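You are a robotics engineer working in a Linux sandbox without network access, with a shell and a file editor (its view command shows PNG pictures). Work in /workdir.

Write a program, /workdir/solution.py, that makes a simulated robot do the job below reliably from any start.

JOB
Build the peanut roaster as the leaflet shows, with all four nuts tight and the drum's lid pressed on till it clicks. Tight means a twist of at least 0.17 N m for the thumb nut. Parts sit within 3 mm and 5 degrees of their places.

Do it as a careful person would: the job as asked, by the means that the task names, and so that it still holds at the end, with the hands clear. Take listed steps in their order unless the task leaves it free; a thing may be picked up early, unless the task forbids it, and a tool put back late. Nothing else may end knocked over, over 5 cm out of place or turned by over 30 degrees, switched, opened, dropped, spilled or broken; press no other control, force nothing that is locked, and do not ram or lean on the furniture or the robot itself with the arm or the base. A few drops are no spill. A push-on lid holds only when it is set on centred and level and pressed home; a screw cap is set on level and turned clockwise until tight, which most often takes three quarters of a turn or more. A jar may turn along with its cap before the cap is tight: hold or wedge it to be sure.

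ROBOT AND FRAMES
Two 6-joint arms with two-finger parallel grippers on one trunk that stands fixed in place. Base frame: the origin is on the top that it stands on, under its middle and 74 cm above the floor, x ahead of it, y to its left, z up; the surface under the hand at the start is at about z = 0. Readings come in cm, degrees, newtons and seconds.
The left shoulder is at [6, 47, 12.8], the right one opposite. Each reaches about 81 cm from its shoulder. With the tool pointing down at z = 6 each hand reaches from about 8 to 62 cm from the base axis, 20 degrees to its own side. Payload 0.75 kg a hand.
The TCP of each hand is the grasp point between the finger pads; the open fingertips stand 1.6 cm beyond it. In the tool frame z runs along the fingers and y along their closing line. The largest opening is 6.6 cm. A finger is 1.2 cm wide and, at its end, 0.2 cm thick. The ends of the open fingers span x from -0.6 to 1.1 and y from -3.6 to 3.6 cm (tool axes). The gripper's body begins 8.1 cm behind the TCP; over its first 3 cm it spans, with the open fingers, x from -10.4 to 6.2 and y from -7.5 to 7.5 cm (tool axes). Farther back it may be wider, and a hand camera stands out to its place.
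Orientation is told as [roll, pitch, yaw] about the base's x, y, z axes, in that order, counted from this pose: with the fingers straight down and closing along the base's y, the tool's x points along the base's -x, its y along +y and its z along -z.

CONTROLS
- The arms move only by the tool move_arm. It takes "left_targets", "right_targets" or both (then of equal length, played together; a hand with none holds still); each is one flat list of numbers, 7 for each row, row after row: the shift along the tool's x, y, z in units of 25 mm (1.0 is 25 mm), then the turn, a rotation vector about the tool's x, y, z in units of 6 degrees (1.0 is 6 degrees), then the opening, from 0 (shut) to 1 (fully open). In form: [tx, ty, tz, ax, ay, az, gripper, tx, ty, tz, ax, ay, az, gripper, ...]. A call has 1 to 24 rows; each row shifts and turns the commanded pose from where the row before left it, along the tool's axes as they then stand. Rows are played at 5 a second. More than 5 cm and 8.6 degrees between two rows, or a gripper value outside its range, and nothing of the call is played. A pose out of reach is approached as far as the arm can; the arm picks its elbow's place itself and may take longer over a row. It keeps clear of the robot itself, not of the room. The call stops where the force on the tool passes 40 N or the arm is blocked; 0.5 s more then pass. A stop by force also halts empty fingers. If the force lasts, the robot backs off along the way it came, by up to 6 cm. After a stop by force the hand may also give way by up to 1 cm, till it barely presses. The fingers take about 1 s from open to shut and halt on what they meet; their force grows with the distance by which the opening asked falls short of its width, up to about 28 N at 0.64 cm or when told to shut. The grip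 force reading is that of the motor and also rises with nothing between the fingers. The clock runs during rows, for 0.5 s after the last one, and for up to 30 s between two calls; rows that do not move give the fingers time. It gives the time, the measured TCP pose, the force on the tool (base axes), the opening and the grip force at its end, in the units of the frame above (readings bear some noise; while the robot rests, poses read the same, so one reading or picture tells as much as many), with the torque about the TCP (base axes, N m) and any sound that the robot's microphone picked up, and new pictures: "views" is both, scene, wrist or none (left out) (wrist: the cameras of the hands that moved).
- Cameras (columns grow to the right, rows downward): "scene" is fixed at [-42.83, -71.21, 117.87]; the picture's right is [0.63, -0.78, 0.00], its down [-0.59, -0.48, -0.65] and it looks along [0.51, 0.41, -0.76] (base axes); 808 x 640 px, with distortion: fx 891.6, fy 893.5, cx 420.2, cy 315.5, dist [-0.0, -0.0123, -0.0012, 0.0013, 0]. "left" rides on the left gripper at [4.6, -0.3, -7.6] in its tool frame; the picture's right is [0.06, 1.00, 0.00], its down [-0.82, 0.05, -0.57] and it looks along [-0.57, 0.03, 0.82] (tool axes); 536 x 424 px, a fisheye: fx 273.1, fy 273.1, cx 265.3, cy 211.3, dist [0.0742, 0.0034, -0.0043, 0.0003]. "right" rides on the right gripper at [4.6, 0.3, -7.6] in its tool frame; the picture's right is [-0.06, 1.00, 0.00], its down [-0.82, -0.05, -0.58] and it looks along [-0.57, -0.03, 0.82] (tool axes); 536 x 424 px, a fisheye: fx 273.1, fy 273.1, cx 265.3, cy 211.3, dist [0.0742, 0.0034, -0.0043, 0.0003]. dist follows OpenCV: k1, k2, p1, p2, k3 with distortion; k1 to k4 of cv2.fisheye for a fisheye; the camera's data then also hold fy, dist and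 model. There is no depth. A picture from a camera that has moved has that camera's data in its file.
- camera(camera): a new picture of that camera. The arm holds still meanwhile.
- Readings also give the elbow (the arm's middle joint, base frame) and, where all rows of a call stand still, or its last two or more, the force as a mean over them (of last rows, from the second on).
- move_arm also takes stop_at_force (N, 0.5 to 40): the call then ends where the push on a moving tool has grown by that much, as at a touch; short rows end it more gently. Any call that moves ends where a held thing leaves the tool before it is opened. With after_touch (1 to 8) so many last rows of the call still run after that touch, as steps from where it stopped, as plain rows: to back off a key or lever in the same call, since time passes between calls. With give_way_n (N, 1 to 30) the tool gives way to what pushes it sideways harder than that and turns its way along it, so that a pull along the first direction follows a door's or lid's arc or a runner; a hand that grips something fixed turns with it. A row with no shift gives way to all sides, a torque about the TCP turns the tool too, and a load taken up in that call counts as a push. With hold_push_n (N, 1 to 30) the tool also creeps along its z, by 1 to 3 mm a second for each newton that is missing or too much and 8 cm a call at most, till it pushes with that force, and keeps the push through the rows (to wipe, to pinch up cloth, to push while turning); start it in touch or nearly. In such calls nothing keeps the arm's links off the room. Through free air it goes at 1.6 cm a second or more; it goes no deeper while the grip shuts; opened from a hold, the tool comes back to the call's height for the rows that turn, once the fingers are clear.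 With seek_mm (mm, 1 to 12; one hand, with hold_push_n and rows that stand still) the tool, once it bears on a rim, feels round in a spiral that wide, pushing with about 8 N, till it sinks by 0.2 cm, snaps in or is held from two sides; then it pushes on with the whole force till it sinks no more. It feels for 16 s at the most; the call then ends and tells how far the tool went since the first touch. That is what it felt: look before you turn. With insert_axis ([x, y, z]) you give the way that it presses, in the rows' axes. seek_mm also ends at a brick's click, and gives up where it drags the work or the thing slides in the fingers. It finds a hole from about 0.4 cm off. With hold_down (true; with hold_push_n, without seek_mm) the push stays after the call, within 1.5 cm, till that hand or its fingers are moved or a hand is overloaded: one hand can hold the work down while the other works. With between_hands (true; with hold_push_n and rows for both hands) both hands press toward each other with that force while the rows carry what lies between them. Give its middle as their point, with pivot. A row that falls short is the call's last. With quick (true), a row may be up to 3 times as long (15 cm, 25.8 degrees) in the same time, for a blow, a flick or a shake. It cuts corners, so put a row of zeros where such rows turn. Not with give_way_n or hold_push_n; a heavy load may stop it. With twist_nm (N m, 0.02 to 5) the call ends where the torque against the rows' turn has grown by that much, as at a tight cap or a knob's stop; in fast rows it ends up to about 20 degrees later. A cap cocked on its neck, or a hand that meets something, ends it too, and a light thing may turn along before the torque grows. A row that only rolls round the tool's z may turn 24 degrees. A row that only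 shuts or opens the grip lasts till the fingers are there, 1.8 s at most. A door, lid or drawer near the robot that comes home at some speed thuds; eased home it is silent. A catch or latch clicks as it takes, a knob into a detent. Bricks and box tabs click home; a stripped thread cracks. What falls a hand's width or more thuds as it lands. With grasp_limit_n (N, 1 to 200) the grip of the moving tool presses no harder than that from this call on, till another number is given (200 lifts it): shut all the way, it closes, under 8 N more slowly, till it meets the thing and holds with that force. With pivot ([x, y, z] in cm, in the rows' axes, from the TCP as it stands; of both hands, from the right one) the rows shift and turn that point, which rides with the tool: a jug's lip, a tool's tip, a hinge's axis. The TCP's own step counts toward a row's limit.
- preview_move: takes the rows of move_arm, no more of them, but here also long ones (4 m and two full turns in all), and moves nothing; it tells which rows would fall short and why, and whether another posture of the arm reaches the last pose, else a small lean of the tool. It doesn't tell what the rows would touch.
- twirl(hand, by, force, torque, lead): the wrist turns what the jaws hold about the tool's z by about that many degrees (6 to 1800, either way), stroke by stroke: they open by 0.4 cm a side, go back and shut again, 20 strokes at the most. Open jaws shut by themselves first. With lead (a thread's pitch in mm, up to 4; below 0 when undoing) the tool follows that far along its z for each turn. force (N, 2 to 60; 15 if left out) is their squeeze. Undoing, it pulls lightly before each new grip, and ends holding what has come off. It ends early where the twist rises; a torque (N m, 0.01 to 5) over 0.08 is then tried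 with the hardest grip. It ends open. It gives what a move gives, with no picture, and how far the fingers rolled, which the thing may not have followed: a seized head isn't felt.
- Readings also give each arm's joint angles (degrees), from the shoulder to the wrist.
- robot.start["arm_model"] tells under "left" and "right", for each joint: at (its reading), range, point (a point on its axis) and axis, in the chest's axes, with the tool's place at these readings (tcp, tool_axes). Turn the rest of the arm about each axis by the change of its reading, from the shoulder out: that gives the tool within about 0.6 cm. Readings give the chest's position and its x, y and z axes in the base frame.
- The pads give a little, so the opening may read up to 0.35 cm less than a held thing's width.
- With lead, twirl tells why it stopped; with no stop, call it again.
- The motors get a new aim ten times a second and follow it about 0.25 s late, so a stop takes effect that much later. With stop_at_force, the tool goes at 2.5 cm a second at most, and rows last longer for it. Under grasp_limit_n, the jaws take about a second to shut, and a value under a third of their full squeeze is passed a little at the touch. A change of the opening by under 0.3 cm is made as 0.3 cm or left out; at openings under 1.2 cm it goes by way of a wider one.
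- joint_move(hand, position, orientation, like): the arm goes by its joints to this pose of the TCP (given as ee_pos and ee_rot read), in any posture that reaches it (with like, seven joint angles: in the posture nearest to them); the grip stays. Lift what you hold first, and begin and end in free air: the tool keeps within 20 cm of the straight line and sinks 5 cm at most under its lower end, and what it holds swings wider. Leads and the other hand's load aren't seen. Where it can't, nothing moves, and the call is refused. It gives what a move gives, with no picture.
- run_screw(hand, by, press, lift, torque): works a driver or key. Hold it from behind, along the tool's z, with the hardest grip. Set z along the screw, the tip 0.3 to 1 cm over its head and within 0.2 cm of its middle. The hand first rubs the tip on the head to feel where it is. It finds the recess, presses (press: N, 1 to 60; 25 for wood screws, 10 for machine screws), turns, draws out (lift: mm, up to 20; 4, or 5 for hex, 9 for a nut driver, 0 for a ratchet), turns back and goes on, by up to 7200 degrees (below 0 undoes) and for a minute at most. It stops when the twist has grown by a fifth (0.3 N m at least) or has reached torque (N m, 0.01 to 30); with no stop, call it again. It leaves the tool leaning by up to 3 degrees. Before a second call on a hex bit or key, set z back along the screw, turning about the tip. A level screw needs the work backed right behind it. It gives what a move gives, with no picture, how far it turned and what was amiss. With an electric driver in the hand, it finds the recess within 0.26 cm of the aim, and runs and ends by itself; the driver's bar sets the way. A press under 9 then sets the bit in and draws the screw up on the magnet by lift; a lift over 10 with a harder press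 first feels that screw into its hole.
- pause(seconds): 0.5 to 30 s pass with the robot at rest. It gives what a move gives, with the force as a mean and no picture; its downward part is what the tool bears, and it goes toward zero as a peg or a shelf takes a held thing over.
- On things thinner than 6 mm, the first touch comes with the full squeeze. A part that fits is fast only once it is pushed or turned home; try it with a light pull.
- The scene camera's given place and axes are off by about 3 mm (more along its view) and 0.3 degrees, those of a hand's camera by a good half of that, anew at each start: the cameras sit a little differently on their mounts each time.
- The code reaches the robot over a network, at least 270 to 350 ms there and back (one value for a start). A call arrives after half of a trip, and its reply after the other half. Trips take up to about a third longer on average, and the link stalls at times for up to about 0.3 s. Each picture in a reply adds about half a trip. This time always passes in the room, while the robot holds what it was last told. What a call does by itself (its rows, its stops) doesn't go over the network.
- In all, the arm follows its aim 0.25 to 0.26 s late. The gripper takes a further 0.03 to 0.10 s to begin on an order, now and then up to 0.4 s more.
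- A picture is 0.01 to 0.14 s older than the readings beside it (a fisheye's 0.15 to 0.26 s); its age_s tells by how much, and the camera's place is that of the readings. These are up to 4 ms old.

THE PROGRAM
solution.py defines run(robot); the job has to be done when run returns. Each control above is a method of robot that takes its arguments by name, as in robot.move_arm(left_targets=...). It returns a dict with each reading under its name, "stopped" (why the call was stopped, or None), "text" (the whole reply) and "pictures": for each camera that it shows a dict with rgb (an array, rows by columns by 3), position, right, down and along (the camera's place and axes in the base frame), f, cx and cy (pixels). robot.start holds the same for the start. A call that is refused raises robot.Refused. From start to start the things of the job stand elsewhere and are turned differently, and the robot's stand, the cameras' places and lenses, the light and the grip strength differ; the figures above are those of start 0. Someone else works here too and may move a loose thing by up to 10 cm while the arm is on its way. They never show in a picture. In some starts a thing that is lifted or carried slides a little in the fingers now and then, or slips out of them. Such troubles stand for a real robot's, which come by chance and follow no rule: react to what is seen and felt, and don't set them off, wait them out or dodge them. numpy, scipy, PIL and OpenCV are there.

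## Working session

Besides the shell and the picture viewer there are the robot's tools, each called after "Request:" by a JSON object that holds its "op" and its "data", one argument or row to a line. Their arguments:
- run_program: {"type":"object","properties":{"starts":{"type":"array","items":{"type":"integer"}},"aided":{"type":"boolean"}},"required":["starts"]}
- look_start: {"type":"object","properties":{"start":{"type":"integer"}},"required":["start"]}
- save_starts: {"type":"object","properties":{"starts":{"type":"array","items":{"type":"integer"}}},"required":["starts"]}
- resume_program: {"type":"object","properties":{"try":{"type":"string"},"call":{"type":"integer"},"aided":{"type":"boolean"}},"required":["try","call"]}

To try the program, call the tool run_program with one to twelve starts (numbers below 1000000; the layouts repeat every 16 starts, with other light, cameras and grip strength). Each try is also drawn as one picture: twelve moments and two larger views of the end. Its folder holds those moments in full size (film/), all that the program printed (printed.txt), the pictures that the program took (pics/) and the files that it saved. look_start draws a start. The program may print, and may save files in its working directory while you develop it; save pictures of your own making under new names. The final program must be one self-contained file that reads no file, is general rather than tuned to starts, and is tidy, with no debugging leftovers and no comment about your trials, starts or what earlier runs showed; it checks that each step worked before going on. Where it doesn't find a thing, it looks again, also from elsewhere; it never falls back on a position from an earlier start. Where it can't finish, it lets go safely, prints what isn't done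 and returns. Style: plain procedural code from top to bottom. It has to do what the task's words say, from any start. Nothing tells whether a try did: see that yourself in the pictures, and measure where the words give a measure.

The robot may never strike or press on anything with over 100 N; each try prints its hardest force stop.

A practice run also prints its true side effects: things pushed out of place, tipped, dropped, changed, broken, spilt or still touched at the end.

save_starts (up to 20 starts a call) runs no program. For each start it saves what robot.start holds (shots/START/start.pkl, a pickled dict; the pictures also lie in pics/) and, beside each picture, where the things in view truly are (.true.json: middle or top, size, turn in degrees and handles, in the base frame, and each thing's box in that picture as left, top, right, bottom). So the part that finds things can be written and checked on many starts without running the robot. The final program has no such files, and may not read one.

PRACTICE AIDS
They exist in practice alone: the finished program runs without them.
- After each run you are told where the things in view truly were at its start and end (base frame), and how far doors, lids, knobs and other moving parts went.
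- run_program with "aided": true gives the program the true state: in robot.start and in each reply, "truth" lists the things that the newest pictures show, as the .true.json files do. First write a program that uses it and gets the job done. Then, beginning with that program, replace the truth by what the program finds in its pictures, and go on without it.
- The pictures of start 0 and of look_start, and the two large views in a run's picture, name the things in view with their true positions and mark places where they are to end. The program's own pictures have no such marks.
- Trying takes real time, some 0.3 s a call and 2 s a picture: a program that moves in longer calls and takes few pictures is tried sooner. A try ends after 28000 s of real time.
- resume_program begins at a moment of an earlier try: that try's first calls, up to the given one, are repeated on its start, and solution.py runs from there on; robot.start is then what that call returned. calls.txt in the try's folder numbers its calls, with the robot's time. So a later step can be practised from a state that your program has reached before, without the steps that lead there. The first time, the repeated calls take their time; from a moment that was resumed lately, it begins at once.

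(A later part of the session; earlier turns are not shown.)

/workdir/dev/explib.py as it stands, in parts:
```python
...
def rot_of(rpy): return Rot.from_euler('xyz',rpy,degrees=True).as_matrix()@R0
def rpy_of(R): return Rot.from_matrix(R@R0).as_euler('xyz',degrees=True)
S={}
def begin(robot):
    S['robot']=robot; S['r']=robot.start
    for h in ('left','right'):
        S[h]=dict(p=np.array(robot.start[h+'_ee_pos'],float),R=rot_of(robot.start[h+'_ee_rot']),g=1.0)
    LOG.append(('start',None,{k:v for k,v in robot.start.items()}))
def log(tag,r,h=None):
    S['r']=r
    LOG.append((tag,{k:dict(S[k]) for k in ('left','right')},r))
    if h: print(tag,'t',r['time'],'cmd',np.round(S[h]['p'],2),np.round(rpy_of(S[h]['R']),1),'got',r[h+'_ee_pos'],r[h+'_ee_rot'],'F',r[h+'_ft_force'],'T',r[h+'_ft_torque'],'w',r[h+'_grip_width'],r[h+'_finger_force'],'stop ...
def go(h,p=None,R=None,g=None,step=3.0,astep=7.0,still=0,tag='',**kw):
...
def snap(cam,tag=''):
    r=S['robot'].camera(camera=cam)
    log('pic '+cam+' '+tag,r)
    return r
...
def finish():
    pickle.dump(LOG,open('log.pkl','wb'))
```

View /workdir/viz/a.png

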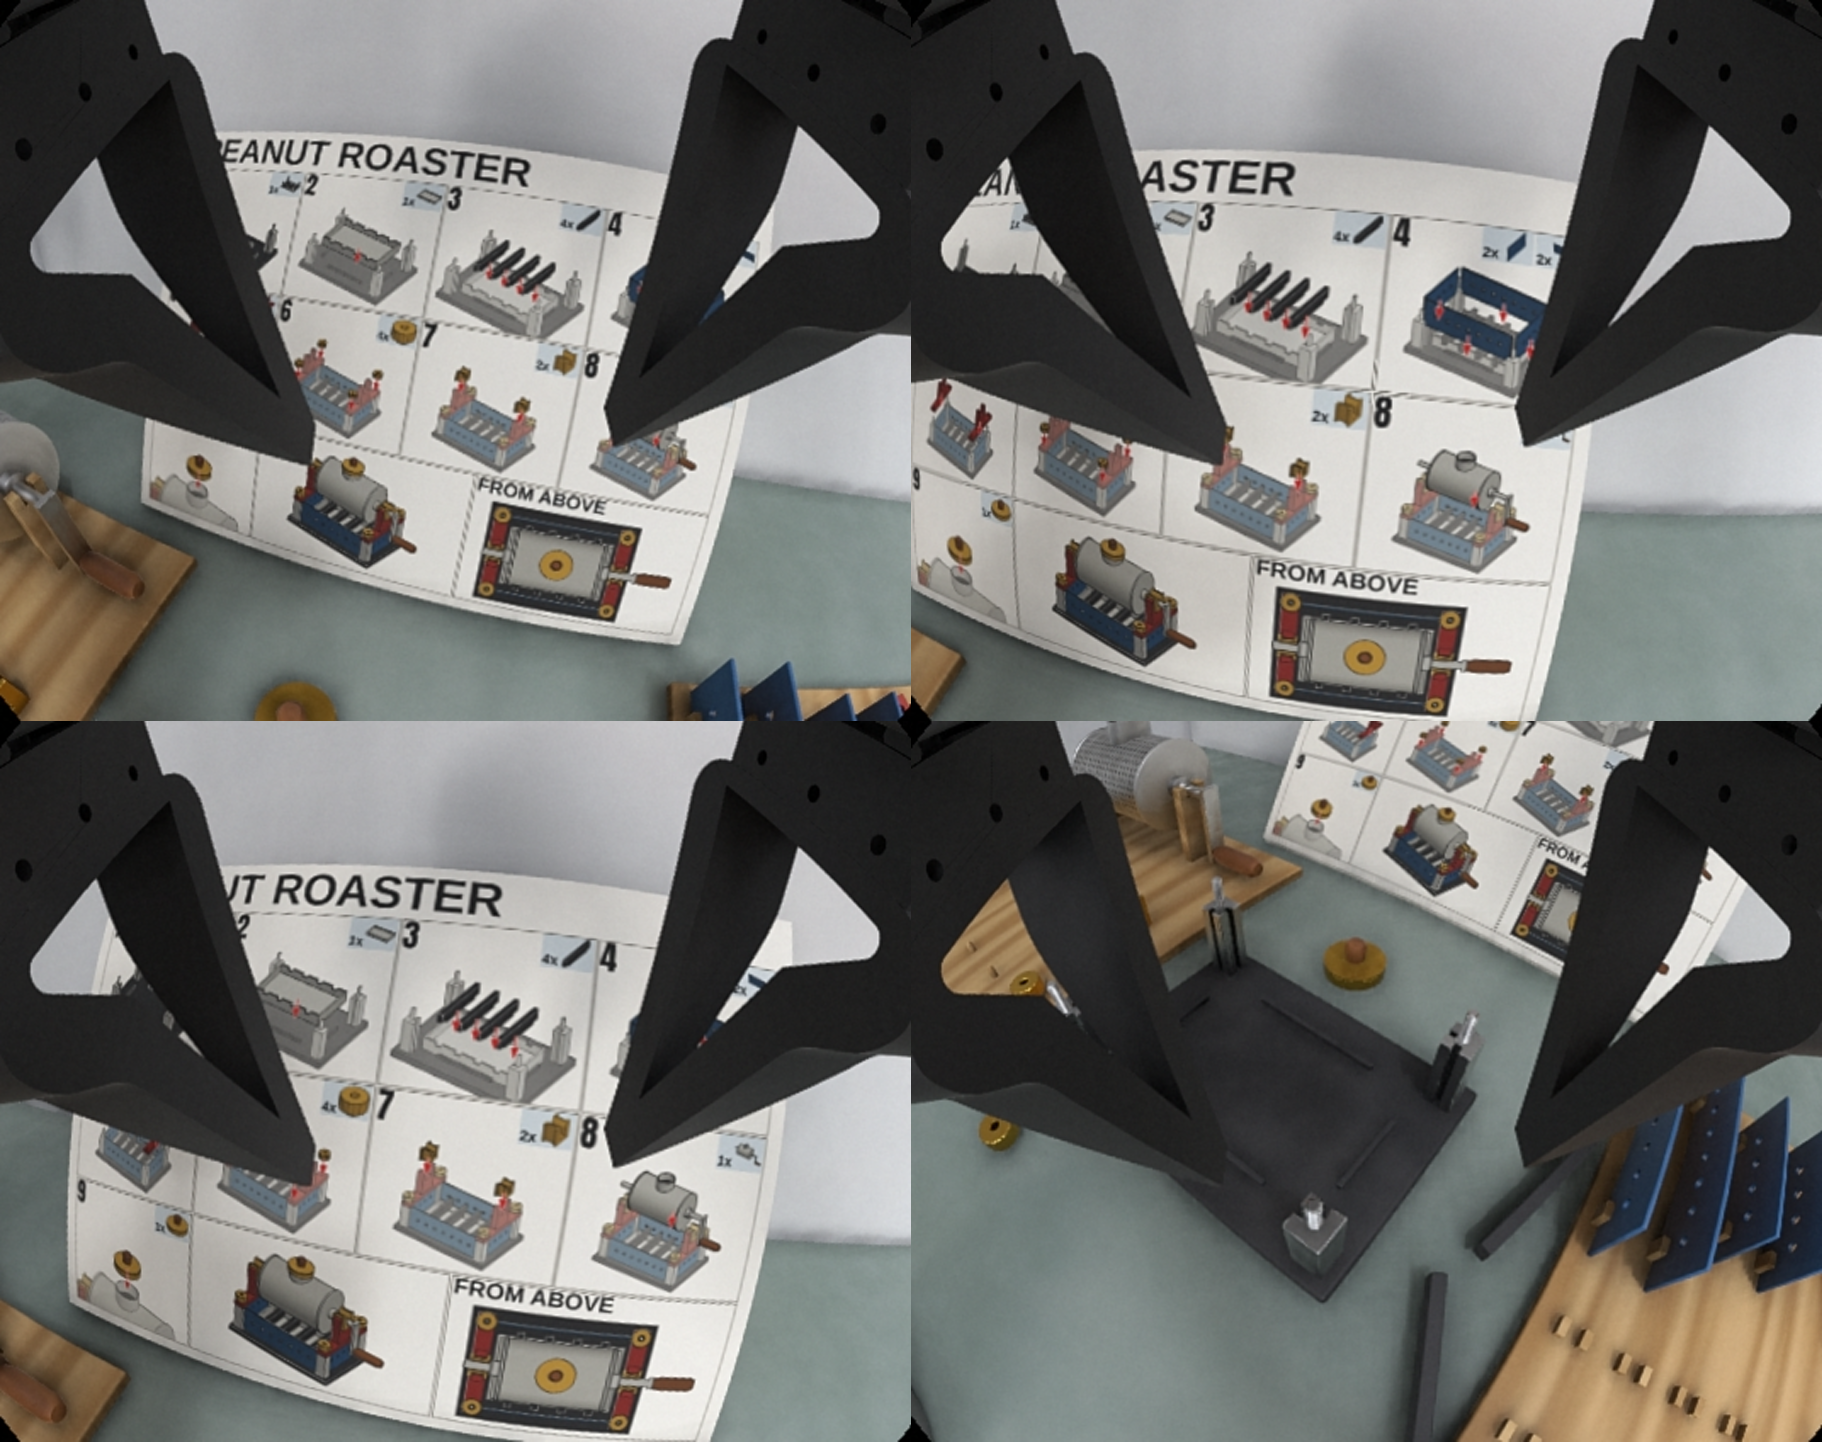

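```bash
cd /workdir
cat >> dev/explib.py <<'EOF'
def view(h,T,yaw,tilt=0,d=5,tag='',safe=16):
    R=rot_of([0,-tilt,yaw])
    u=R@np.array([-4.6,0,7.6]);u/=np.linalg.norm(u)
    p=np.array(T,float)-d*u
    sh=np.array([6,47 if h=='left' else -47,12.8])
    if np.linalg.norm(p-20*R[:,2]-sh)>60: print('far',tag); return
    s=S[h]
    turn(h,p,R,safe)
    go(h,p,R,still=1,tag=tag)
    snap(h,tag)
def turn(h,p,R,safe):
    s=S[h]
    if np.linalg.norm(s['p'][:2]-p[:2])>3 or Rot.from_matrix(s['R'].T@R).magnitude()>0.5:
        sh=np.array([6,47 if h=='left' else -47,12.8])
        def top(p,R):
            z=max(p[2],safe)
            while z>p[2] and np.linalg.norm(np.array([p[0],p[1],z])-20*R[:,2]-sh)>60: z-=0.5
            return [p[0],p[1],z]
        go(h,top(s['p'],s['R']),step=4.5)
        y0,y1=rpy_of(s['R'])[2],rpy_of(R)[2]
        if abs(y0-y1)>170: go(h,None,[0,0,(y0+y1)/2],astep=8.4)
        go(h,top(p,R),R,step=4.5,astep=8.4)
EOF
cat > dev/e2.py <<'EOF'
def run(robot):
    begin(robot)
    t0=time.time()
    try:
        h='right'
        go(h,[30,-30,22],[0,0,30])
        for g in (1,0.6,0.3,0.12,0):
            go(h,g=g,still=5,tag='grip'); snap(h,'g%.2f'%g)
        go(h,g=1,still=5)
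        B=np.array([31.5,-2,0])
        for yaw,tilt in ((0,0),(45,0),(90,0),(135,0),(90,25),(0,25)):
            view(h,B+[0,0,3],yaw,tilt,10,'base')
        for yaw,tilt in ((-30,0),(45,0),(135,0),(180,0)):
            view(h,B+[-5.7,-8.7,6],yaw if yaw<180 else 179,tilt,5.5,'post')
        for yaw,tilt in ((0,0),(45,15),(0,25)):
            view(h,B+[5.7,-8.7,5],yaw,tilt,6.5,'post2')
        for yaw,tilt in ((28,0),(118,0),(118,25),(-62,20),(70,20)):
            view(h,[23.8,-18.3,1],yaw,tilt,6,'bar')
        for yaw,tilt in ((-28,0),(-28,25),(62,0),(62,25),(20,20),(-118,10)):
            view(h,[28.5,-55,4],yaw,tilt,6,'bridge')
        view(h,[28.5-5.7*0.883,-55-5.7*0.469,1],-28,0,4,'hole')
        view(h,[43,-33.8,4],90,0,7,'short')
        view(h,[43,-33.8,4],0,0,7,'short')
        view(h,[43,-33.8,4],80,25,10,'short')
        view(h,[42,-22.4,4],-80,0,9,'long')
        view(h,[42,-22.4,4],0,0,7,'long')
        view(h,[36,-28,3],0,20,9,'rack')
        go(h,S[h]['p']+[0,0,8]); go(h,[25,-47,25],[0,0,0])
        h='left'
        for yaw,tilt in ((-8,0),(-98,0),(-50,15),(-8,25),(82,0)):
            view(h,[32.7,45.4,2],yaw,tilt,6,'pan',safe=18)
        view(h,[32.7+4.4,45.4,2],-8,10,3.5,'pan',safe=18)
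        for yaw,tilt in ((0,0),(-90,0),(-45,10),(0,30),(-90,30),(-135,0)):
            view(h,[35.2,17,3],yaw,tilt,4,'bearing',safe=16)
        for yaw,tilt in ((-40,0),(-90,25),(-60,-20)):
            view(h,[25.9,16.9,2],yaw,tilt,3.5,'nut',safe=14)
        for yaw,tilt in ((-40,10),(-60,20)):
            view(h,[44,2.5,2],yaw,tilt,9,'lid',safe=14)
        go(h,[32,22,20],[0,0,-30])
        for yaw,tilt in ((0,0),(0,30),(-45,10),(-90,0),(45,0)):
            view(h,[46.5,31,11],yaw,tilt,7,'drum',safe=19)
        view(h,[46.5,22,6],0,20,10,'crank',safe=19)
        view(h,[46.5,22,6],45,10,11,'crank',safe=19)
        view(h,[46.5,40,7],-20,10,10,'axle',safe=19)
        go(h,[30,40,22],[0,0,0])
        snap('scene')
    finally:
        print('real',time.time()-t0)
        finish()
EOF
cat dev/explib.py dev/e2.py > solution.py
```

```text
(no output)
```

Request:
{"op": "run_program", "data": {
  "starts": [0],
  "aided": true
}}

```text
start 0: the program ran to its end; ended at 353 s after 235 calls; force stops 0; side effects: none; picture: runs/004_start0/film.png
truly, at the start (base frame, cm): roaster base middle [31.5, -2.0, 4.1], turned -90.0 degrees; ash pan middle [32.7, 45.4, 1.7], turned 82.0 degrees; grate bar middle [35.3, -18.5, 1.0], turned -14.0 degrees; grate bar middle [26.4, -44.2, 2.0], turned 29.0 degrees; grate bar middle [23.8, -18.3, 1.0], turned -152.0 degrees; grate bar middle [20.4, -35.0, 1.0], turned -90.0 degrees; long side panel middle [42.0, -22.4, 3.6], turned 0.0 degrees; short end panel middle [43.0, -30.0, 3.6], turned 0.0 degrees; red bridge middle [28.5, -55.0, 3.0], turned 62.0 degrees; brass bearing middle [30.6, 13.9, 2.4], turned -4.0 degrees; long side panel middle [42.0, -26.2, 3.6], turned 0.0 degrees; short end panel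 middle [43.0, -33.8, 3.6], turned 0.0 degrees; red bridge middle [43.2, -40.5, 4.0], turned 106.0 degrees; brass bearing middle [35.2, 17.0, 2.4], turned -90.0 degrees; roasting drum middle [46.5, 26.9, 7.6], turned -90.0 degrees; thumb nut middle [25.9, 16.9, 1.8], turned 33.0 degrees
truly, at the end (base frame, cm): roaster base middle [31.2, -1.3, 4.1], turned -88.0 degrees; ash pan middle [32.7, 45.4, 1.7], turned 82.0 degrees; grate bar middle [35.3, -18.5, 1.0], turned -14.0 degrees; grate bar middle [26.4, -44.2, 2.0], turned 29.0 degrees; grate bar middle [23.8, -18.3, 1.0], turned -152.0 degrees; grate bar middle [20.4, -35.0, 1.0], turned -90.0 degrees; long side panel middle [42.0, -22.4, 3.6], turned 0.0 degrees; short end panel middle [43.0, -30.0, 3.6], turned 0.0 degrees; red bridge middle [28.5, -55.0, 3.0], turned 62.0 degrees; brass bearing middle [30.6, 13.9, 2.4], turned -4.0 degrees; long side panel middle [42.0, -26.2, 3.6], turned 0.0 degrees; short end panel middle [43.0, -33.8, 3.6], turned 0.0 degrees; red bridge middle [43.2, -40.5, 4.0], turned 106.0 degrees; brass bearing middle [35.2, 17.0, 2.4], turned -90.0 degrees; roasting drum middle [46.5, 26.9, 7.6], turned -90.0 degrees; thumb nut middle [25.9, 16.9, 1.8], turned 33.0 degrees
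6 19.  ] [  0. -10. -45.] got [43.28, 34.22, 18.4] [-0.1, -8.9, -45.4] F [-0.3, -0.3, -1.4] T [-0.03, -0.13, -0.03] w 6.6 0.0 stop None
 t 326.0 cmd [46.5  34.62 19.  ] [  0.   0. -90.] got [46.52, 34.53, 19.21] [0.1, 0.2, -89.7] F [-3.6, 0.9, -1.8] T [-0.05, -0.09, 0.0] w 6.6 0.1 stop None
drum t 327.3 cmd [46.5  34.62 16.99] [  0.   0. -90.] got [46.58, 34.53, 17.4] [0.3, 0.2, -90.0] F [1.4, 0.1, 2.1] T [0.02, 0.14, 0.01] w 6.6 0.1 stop None
 t 328.8 cmd [46.5  34.62 19.  ] [  0.   0. -90.] got [46.49, 34.56, 18.81] [-0.3, 0.4, -90.0] F [-2.8, 0.7, -2.2] T [-0.09, -0.11, -0.01] w 6.6 0.1 stop None
 t 333.1 cmd [43.94 28.44 19.  ] [ 0.  0. 45.] got [44.04, 28.37, 18.75] [0.7, -0.2, 44.4] F [-2.1, 0.6, -2.2] T [-0.09, -0.11, 0.01] w 6.6 0.1 stop None
drum t 334.3 cmd [43.94 28.44 16.99] [ 0.  0. 45.] got [44.1, 28.32, 17.28] [0.2, -0.4, 44.8] F [0.3, -0.7, 1.5] T [0.06, 0.11, -0.01] w 6.6 0.1 stop None
 t 335.9 cmd [43.94 28.44 19.  ] [ 0.  0. 45.] got [44.0, 28.38, 18.58] [0.8, -0.2, 44.8] F [-1.9, 1.9, -1.9] T [-0.07, -0.11, 0.02] w 6.6 0.1 stop None
 t 337.9 cmd [38.71 22.   19.  ] [  0. -20.   0.] got [38.92, 21.86, 18.33] [1.3, -19.2, -0.1] F [2.8, -3.1, 1.3] T [0.05, 0.1, 0.02] w 6.6 0.1 stop None
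crank t 339.6 cmd [38.71 22.   12.27] [  0. -20.   0.] got [38.85, 21.96, 12.56] [0.3, -20.4, -0.5] F [0.3, -0.5, 1.6] T [0.06, 0.11, 0.06] w 6.6 0.0 stop None
 t 341.3 cmd [38.71 22.   19.  ] [  0. -20.   0.] got [38.79, 22.07, 17.98] [1.4, -19.5, -0.8] F [-0.1, -1.3, -1.4] T [-0.05, -0.08, -0.01] w 6.6 0.0 stop None
 t 343.3 cmd [41.38 16.88 19.  ] [  0. -10.  45.] got [41.39, 16.99, 18.82] [0.2, -10.7, 44.1] F [-3.1, 3.6, -2.7] T [-0.07, -0.1, -0.01] w 6.6 0.1 stop None
crank t 344.8 cmd [41.38 16.88 14.28] [  0. -10.  45.] got [41.48, 16.87, 14.73] [0.0, -10.6, 44.8] F [0.2, -0.4, 2.5] T [0.1, 0.1, 0.01] w 6.6 0.0 stop None
 t 346.5 cmd [41.38 16.88 19.  ] [  0. -10.  45.] got [41.42, 16.9, 18.56] [0.8, -10.6, 45.1] F [-3.4, 3.3, -1.3] T [-0.05, -0.07, -0.02] w 6.6 0.1 stop None
 t 348.9 cmd [40.31 42.25 19.  ] [  0. -10. -20.] got [40.65, 42.36, 18.81] [0.3, -9.3, -19.9] F [4.9, -1.1, 1.6] T [0.02, 0.06, -0.03] w 6.6 0.0 stop None
axle t 350.4 cmd [40.31 42.25 14.53] [  0. -10. -20.] got [40.46, 42.38, 15.11] [0.4, -10.2, -20.1] F [0.3, 0.4, 2.1] T [0.08, 0.15, 0.01] w 6.6 0.1 stop None
 t 352.7 cmd [30. 40. 22.] [0. 0. 0.] got [30.26, 40.13, 21.65] [0.4, 0.4, -0.3] F [0.2, -0.6, -2.1] T [-0.01, -0.14, -0.03] w 6.6 0.3 stop None
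real 331.8993947505951
```

```bash
cd /workdir; cat > dev/util.py <<'EOF'
import pickle, cv2, numpy as np, sys
def pics(run):
    L=pickle.load(open(f'/workdir/runs/{run}/log.pkl','rb'))
    out=[];last=L[0][2]
    for tag,cmd,r in L:
        if 'time' in r: last=r
        if tag.startswith('pic'):
            c=tag.split()[1]
            out.append(dict(tag=tag,cam=c,pic=r['pictures'][c],truth=r.get('truth'),read=last,cmd=cmd))
    return out
def sheet(ims,path,cols=3,scale=1.0,gamma=1.0,labels=None,flip=True):
    o=[]
    for i,im in enumerate(ims):
        im=im[::-1,::-1,::-1] if flip else im[:,:,::-1]
        im=cv2.resize(np.ascontiguousarray(im),None,fx=scale,fy=scale,interpolation=cv2.INTER_CUBIC)
        if gamma!=1: im=(255*(im/255.)**gamma).astype(np.uint8)
        if labels is not None: cv2.putText(im,str(labels[i]),(8,22),0,0.6,(0,255,255),2)
        o.append(im)
    H=max(i.shape[0] for i in o);W=max(i.shape[1] for i in o)
    o=[cv2.copyMakeBorder(i,0,H-i.shape[0],0,W-i.shape[1],0) for i in o]
    while len(o)%cols: o.append(np.zeros_like(o[0]))
    cv2.imwrite(path,np.vstack([np.hstack(o[i:i+cols]) for i in range(0,len(o),cols)]))
EOF
python3 -c "
import sys; sys.path.insert(0,'dev')
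from util import *
P=pics('004_start0')
for i,p in enumerate(P): print(i,p['tag'],[ (t['centre'],t['yaw']) for t in p['truth'] if t['name']=='roaster base'],end=' | ')
sheet([p['pic']['rgb'] for p in P[:6]],'viz/a.png',3,1.1,0.6,list(range(6)))
sheet([p['pic']['rgb'] for p in P[6:18]],'viz/b.png',4,0.95,0.6,list(range(6,18)))
"; grep -E "far|grip" runs/004_start0/printed.txt
```

```text
0 pic right g1.00 [([31.5, -2.0, 4.1], -90.0)] | 1 pic right g0.60 [([31.5, -2.0, 4.1], -90.0)] | 2 pic right g0.30 [([31.5, -2.0, 4.1], -90.0)] | 3 pic right g0.12 [([31.5, -2.0, 4.1], -90.0)] | 4 pic right g0.00 [([31.5, -2.0, 4.1], -90.0)] | 5 pic right base [([31.5, -2.0, 4.1], -90.0)] | 6 pic right base [([31.5, -2.0, 4.1], -90.0)] | 7 pic right base [([31.5, -2.0, 4.1], -90.0)] | 8 pic right base [([31.5, -2.0, 4.1], -90.0)] | 9 pic right base [([31.5, -2.0, 4.1], -90.0)] | 10 pic right base [([31.5, -2.0, 4.1], -90.0)] | 11 pic right post [([31.5, -2.0, 4.1], -90.0)] | 12 pic right post [([31.5, -2.0, 4.1], -90.0)] | 13 pic right post [([31.5, -2.0, 4.1], -90.0)] | 14 pic right post [([31.5, -2.0, 4.1], -90.0)] | 15 pic right post2 [([31.5, -2.0, 4.1], -90.0)] | 16 pic right post2 [([31.5, -2.0, 4.1], -90.0)] | 17 pic right post2 [([31.5, -2.0, 4.1], -90.0)] | 18 pic right bar [([31.5, -2.0, 4.1], -90.0)] | 19 pic right bar [([31.5, -2.0, 4.1], -90.0)] | 20 pic right bar [([31.5, -2.0, 4.1], -90.0)] | 21 pic right bar [([31.5, -2.0, 4.1], -90.0)] | 22 pic right bar [([31.4, -2.1, 4.1], -90.0)] | 23 pic right bridge [([31.4, -2.1, 4.1], -90.0)] | 24 pic right bridge [([31.4, -2.1, 4.1], -90.0)] | 25 pic right bridge [([31.4, -2.1, 4.1], -90.0)] | 26 pic right bridge [([31.4, -2.1, 4.1], -90.0)] | 27 pic right bridge [([31.4, -2.1, 4.1], -90.0)] | 28 pic right bridge [([31.4, -2.1,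 4.1], -90.0)] | 29 pic right hole [([31.4, -2.1, 4.1], -90.0)] | 30 pic right short [([31.4, -2.1, 4.1], -90.0)] | 31 pic right short [([31.4, -2.1, 4.1], -90.0)] | 32 pic right short [([31.4, -2.1, 4.1], -90.0)] | 33 pic right long [([31.4, -2.1, 4.1], -90.0)] | 34 pic right long [([31.4, -2.1, 4.1], -90.0)] | 35 pic right rack [([31.4, -2.1, 4.1], -90.0)] | 36 pic left pan [([31.4, -2.1, 4.1], -90.0)] | 37 pic left pan [([31.4, -2.1, 4.1], -90.0)] | 38 pic left pan [([31.4, -2.1, 4.1], -90.0)] | 39 pic left pan [([31.4, -2.1, 4.1], -90.0)] | 40 pic left pan [([31.4, -2.1, 4.1], -90.0)] | 41 pic left pan [([31.4, -2.1, 4.1], -90.0)] | 42 pic left bearing [([31.4, -2.1, 4.1], -90.0)] | 43 pic left bearing [([31.4, -2.1, 4.1], -90.0)] | 44 pic left bearing [([31.4, -2.1, 4.1], -90.0)] | 45 pic left bearing [([31.4, -2.1, 4.1], -90.0)] | 46 pic left bearing [([31.4, -2.1, 4.1], -90.0)] | 47 pic left bearing [([31.4, -2.1, 4.1], -90.0)] | 48 pic left nut [([31.4, -2.1, 4.1], -90.0)] | 49 pic left nut [([31.4, -2.1, 4.1], -90.0)] | 50 pic left nut [([31.4, -2.1, 4.1], -90.0)] | 51 pic left lid [([31.4, -2.1, 4.1], -90.0)] | 52 pic left lid [([31.3, -1.8, 4.1], -89.0)] | 53 pic left drum [([31.2, -1.3, 4.1], -88.0)] | 54 pic left drum [([31.2, -1.3, 4.1], -88.0)] | 55 pic left drum [([31.2, -1.3, 4.1], -88.0)] | 56 pic left drum [([31.2, -1.3, 4.1], -88.0)] | 57 pic left drum [([31.2, -1.3, 4.1], -88.0)] | 58 pic left crank [([31.2, -1.3, 4.1], -88.0)] | 59 pic left crank [([31.2, -1.3, 4.1], -88.0)] | 60 pic left axle [([31.2, -1.3, 4.1], -88.0)] | 61 pic scene  [([31.2, -1.3, 4.1], -88.0)] | grip t 3.8 cmd [ 30. -30.  22.] [ 0.  0. 30.] got [29.96, -29.94, 22.38] [0.0, -0.3, 29.8] F [0.7, 0.7, 1.4] T [-0.1, 0.09, -0.01] w 6.6 0.0 stop None
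grip t 6.7 cmd [ 30. -30.  22.] [ 0.  0. 30.] got [29.97, -29.96, 22.35] [0.0, -0.4, 29.8] F [0.3, 1.4, 1.9] T [-0.05, 0.08, -0.01] w 3.99 0.0 stop None
grip t 9.5 cmd [ 30. -30.  22.] [ 0.  0. 30.] got [29.95, -29.97, 22.26] [-0.1, -0.3, 29.8] F [0.9, 0.8, 1.8] T [-0.11, 0.08, 0.02] w 2.01 0.1 stop None
grip t 12.6 cmd [ 30. -30.  22.] [ 0.  0. 30.] got [29.95, -29.97, 22.25] [-0.1, -0.3, 29.8] F [-0.9, 0.2, 1.0] T [0.05, -0.07, -0.01] w 0.81 0.0 stop None
grip t 15.3 cmd [ 30. -30.  22.] [ 0.  0. 30.] got [29.95, -29.97, 22.25] [-0.1, -0.3, 29.8] F [-1.5, -0.2, -0.6] T [0.01, -0.06, 0.0] w 0.0 21.8 stop None
```

View /workdir/viz/a.png

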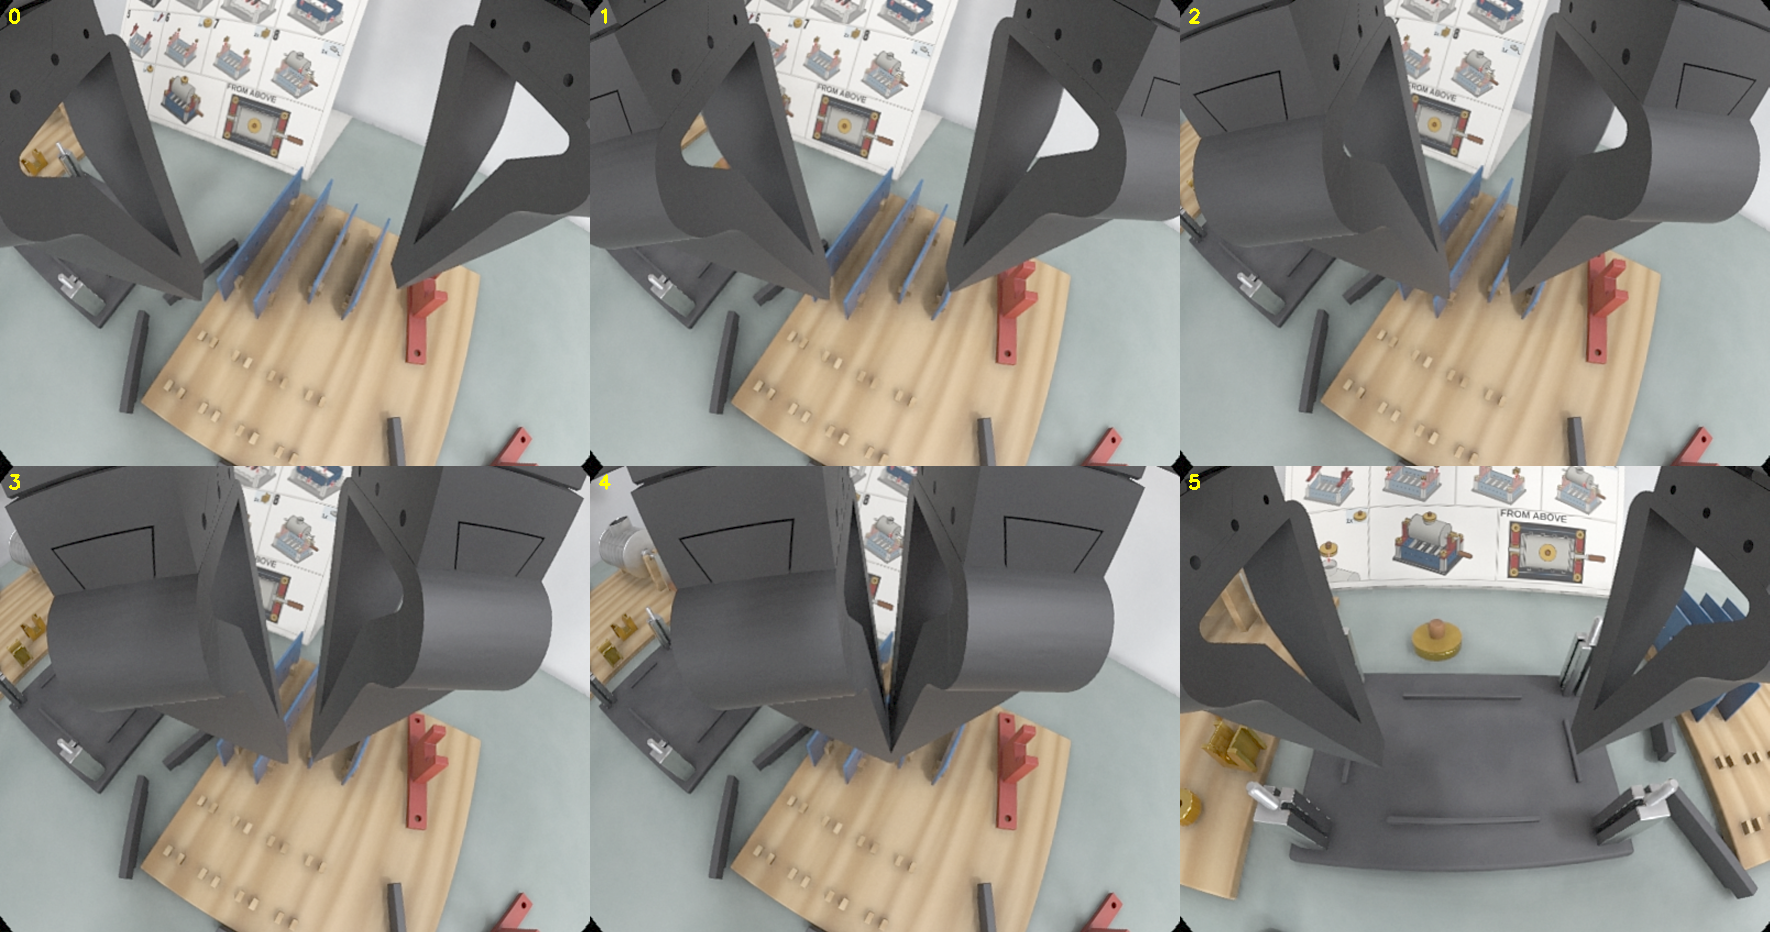

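View /workdir/viz/b.png

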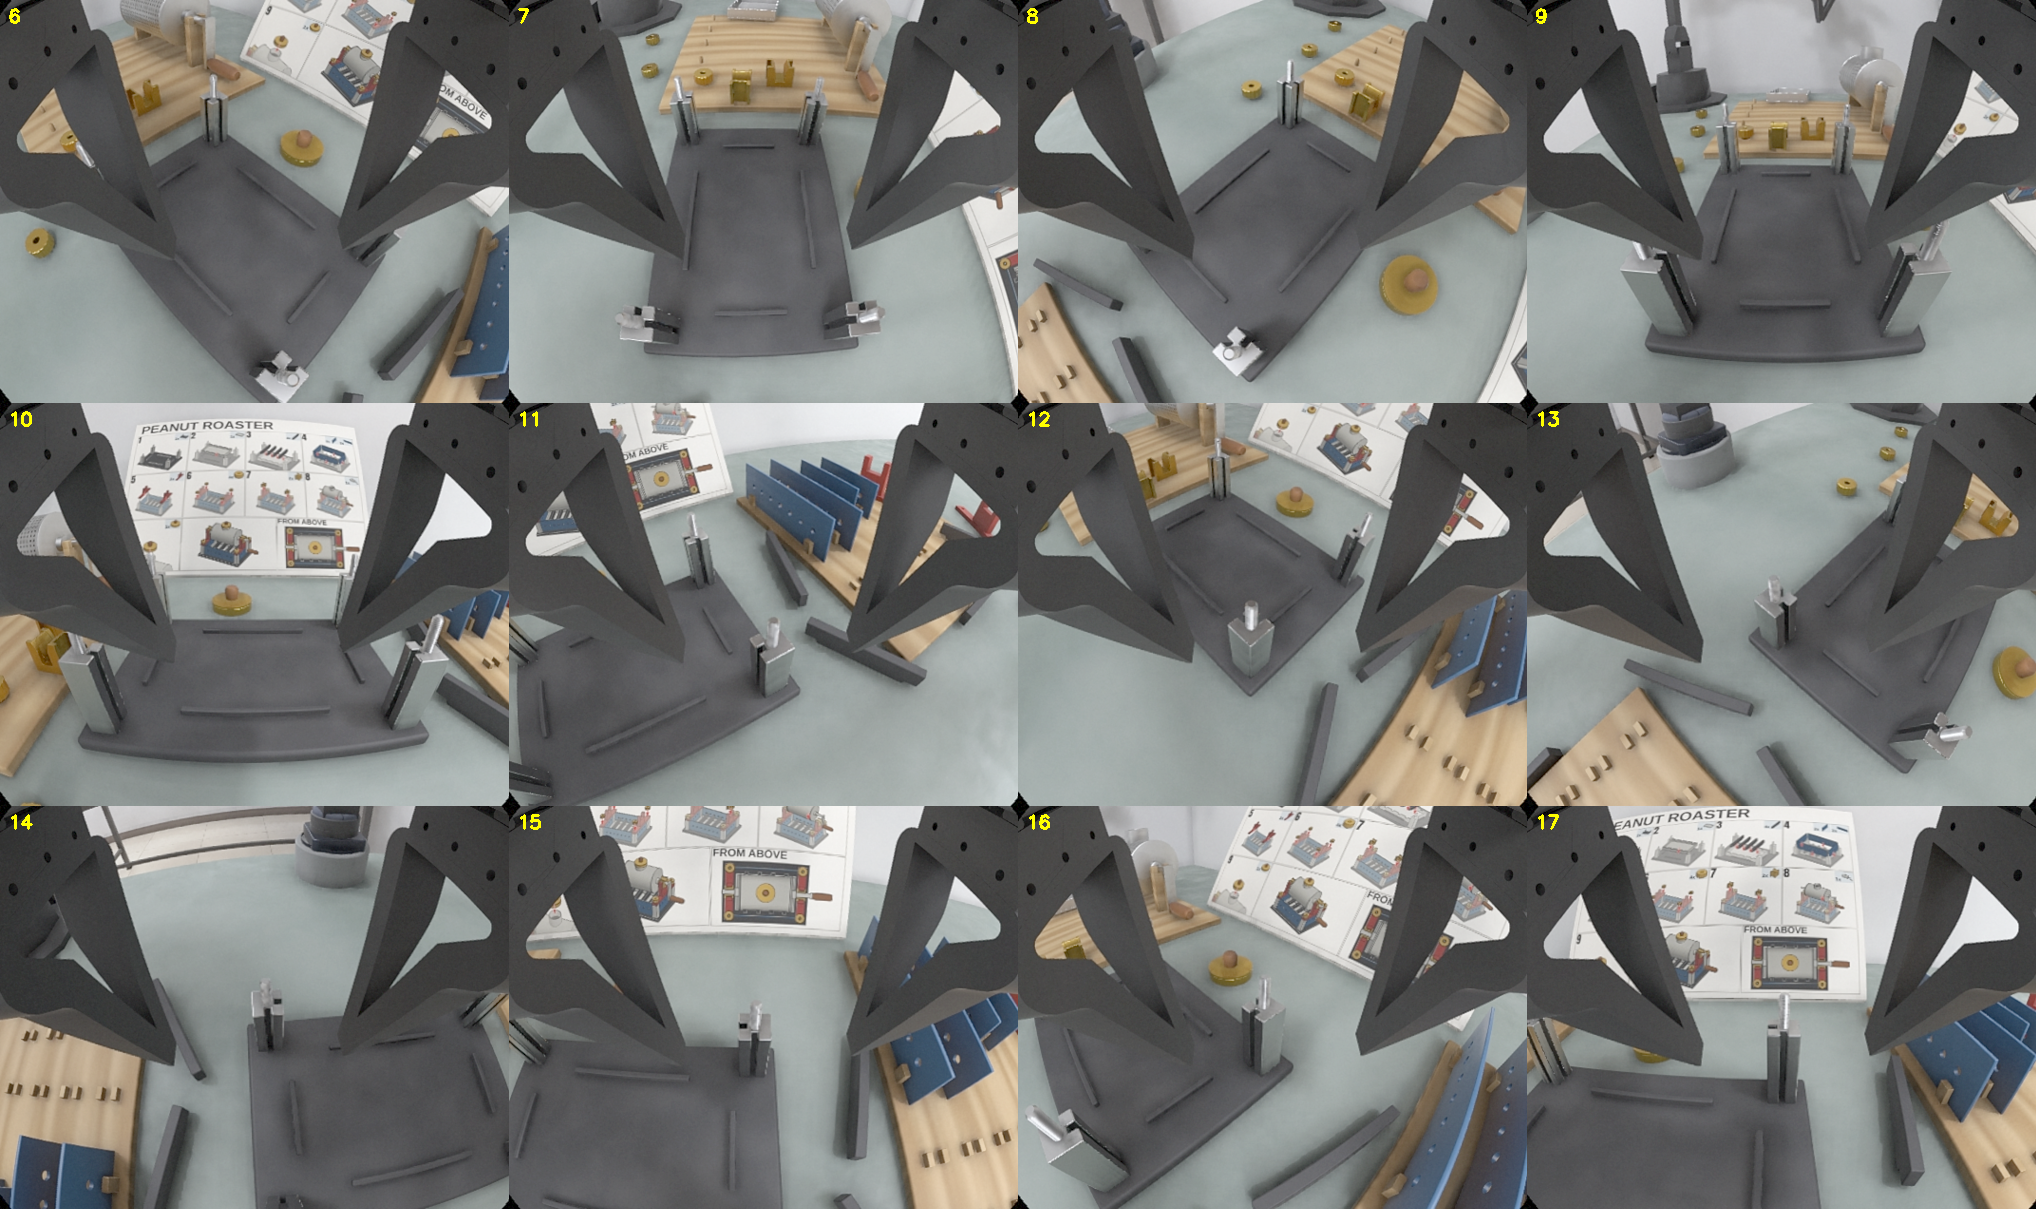

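```bash
cd /workdir; python3 -c "
import sys; sys.path.insert(0,'dev')
from util import *
P=pics('004_start0')
def crop(im): return im[0:260,110:430]
I=[18,19,20,21,22,23,24,25,26,27,28,29]
sheet([crop(P[i]['pic']['rgb']) for i in I],'viz/a.png',4,1.5,0.7,I)
I=list(range(30,42))
sheet([P[i]['pic']['rgb'] for i in I],'viz/b.png',4,0.95,0.8,I)
"
```

```text
(no output)
```

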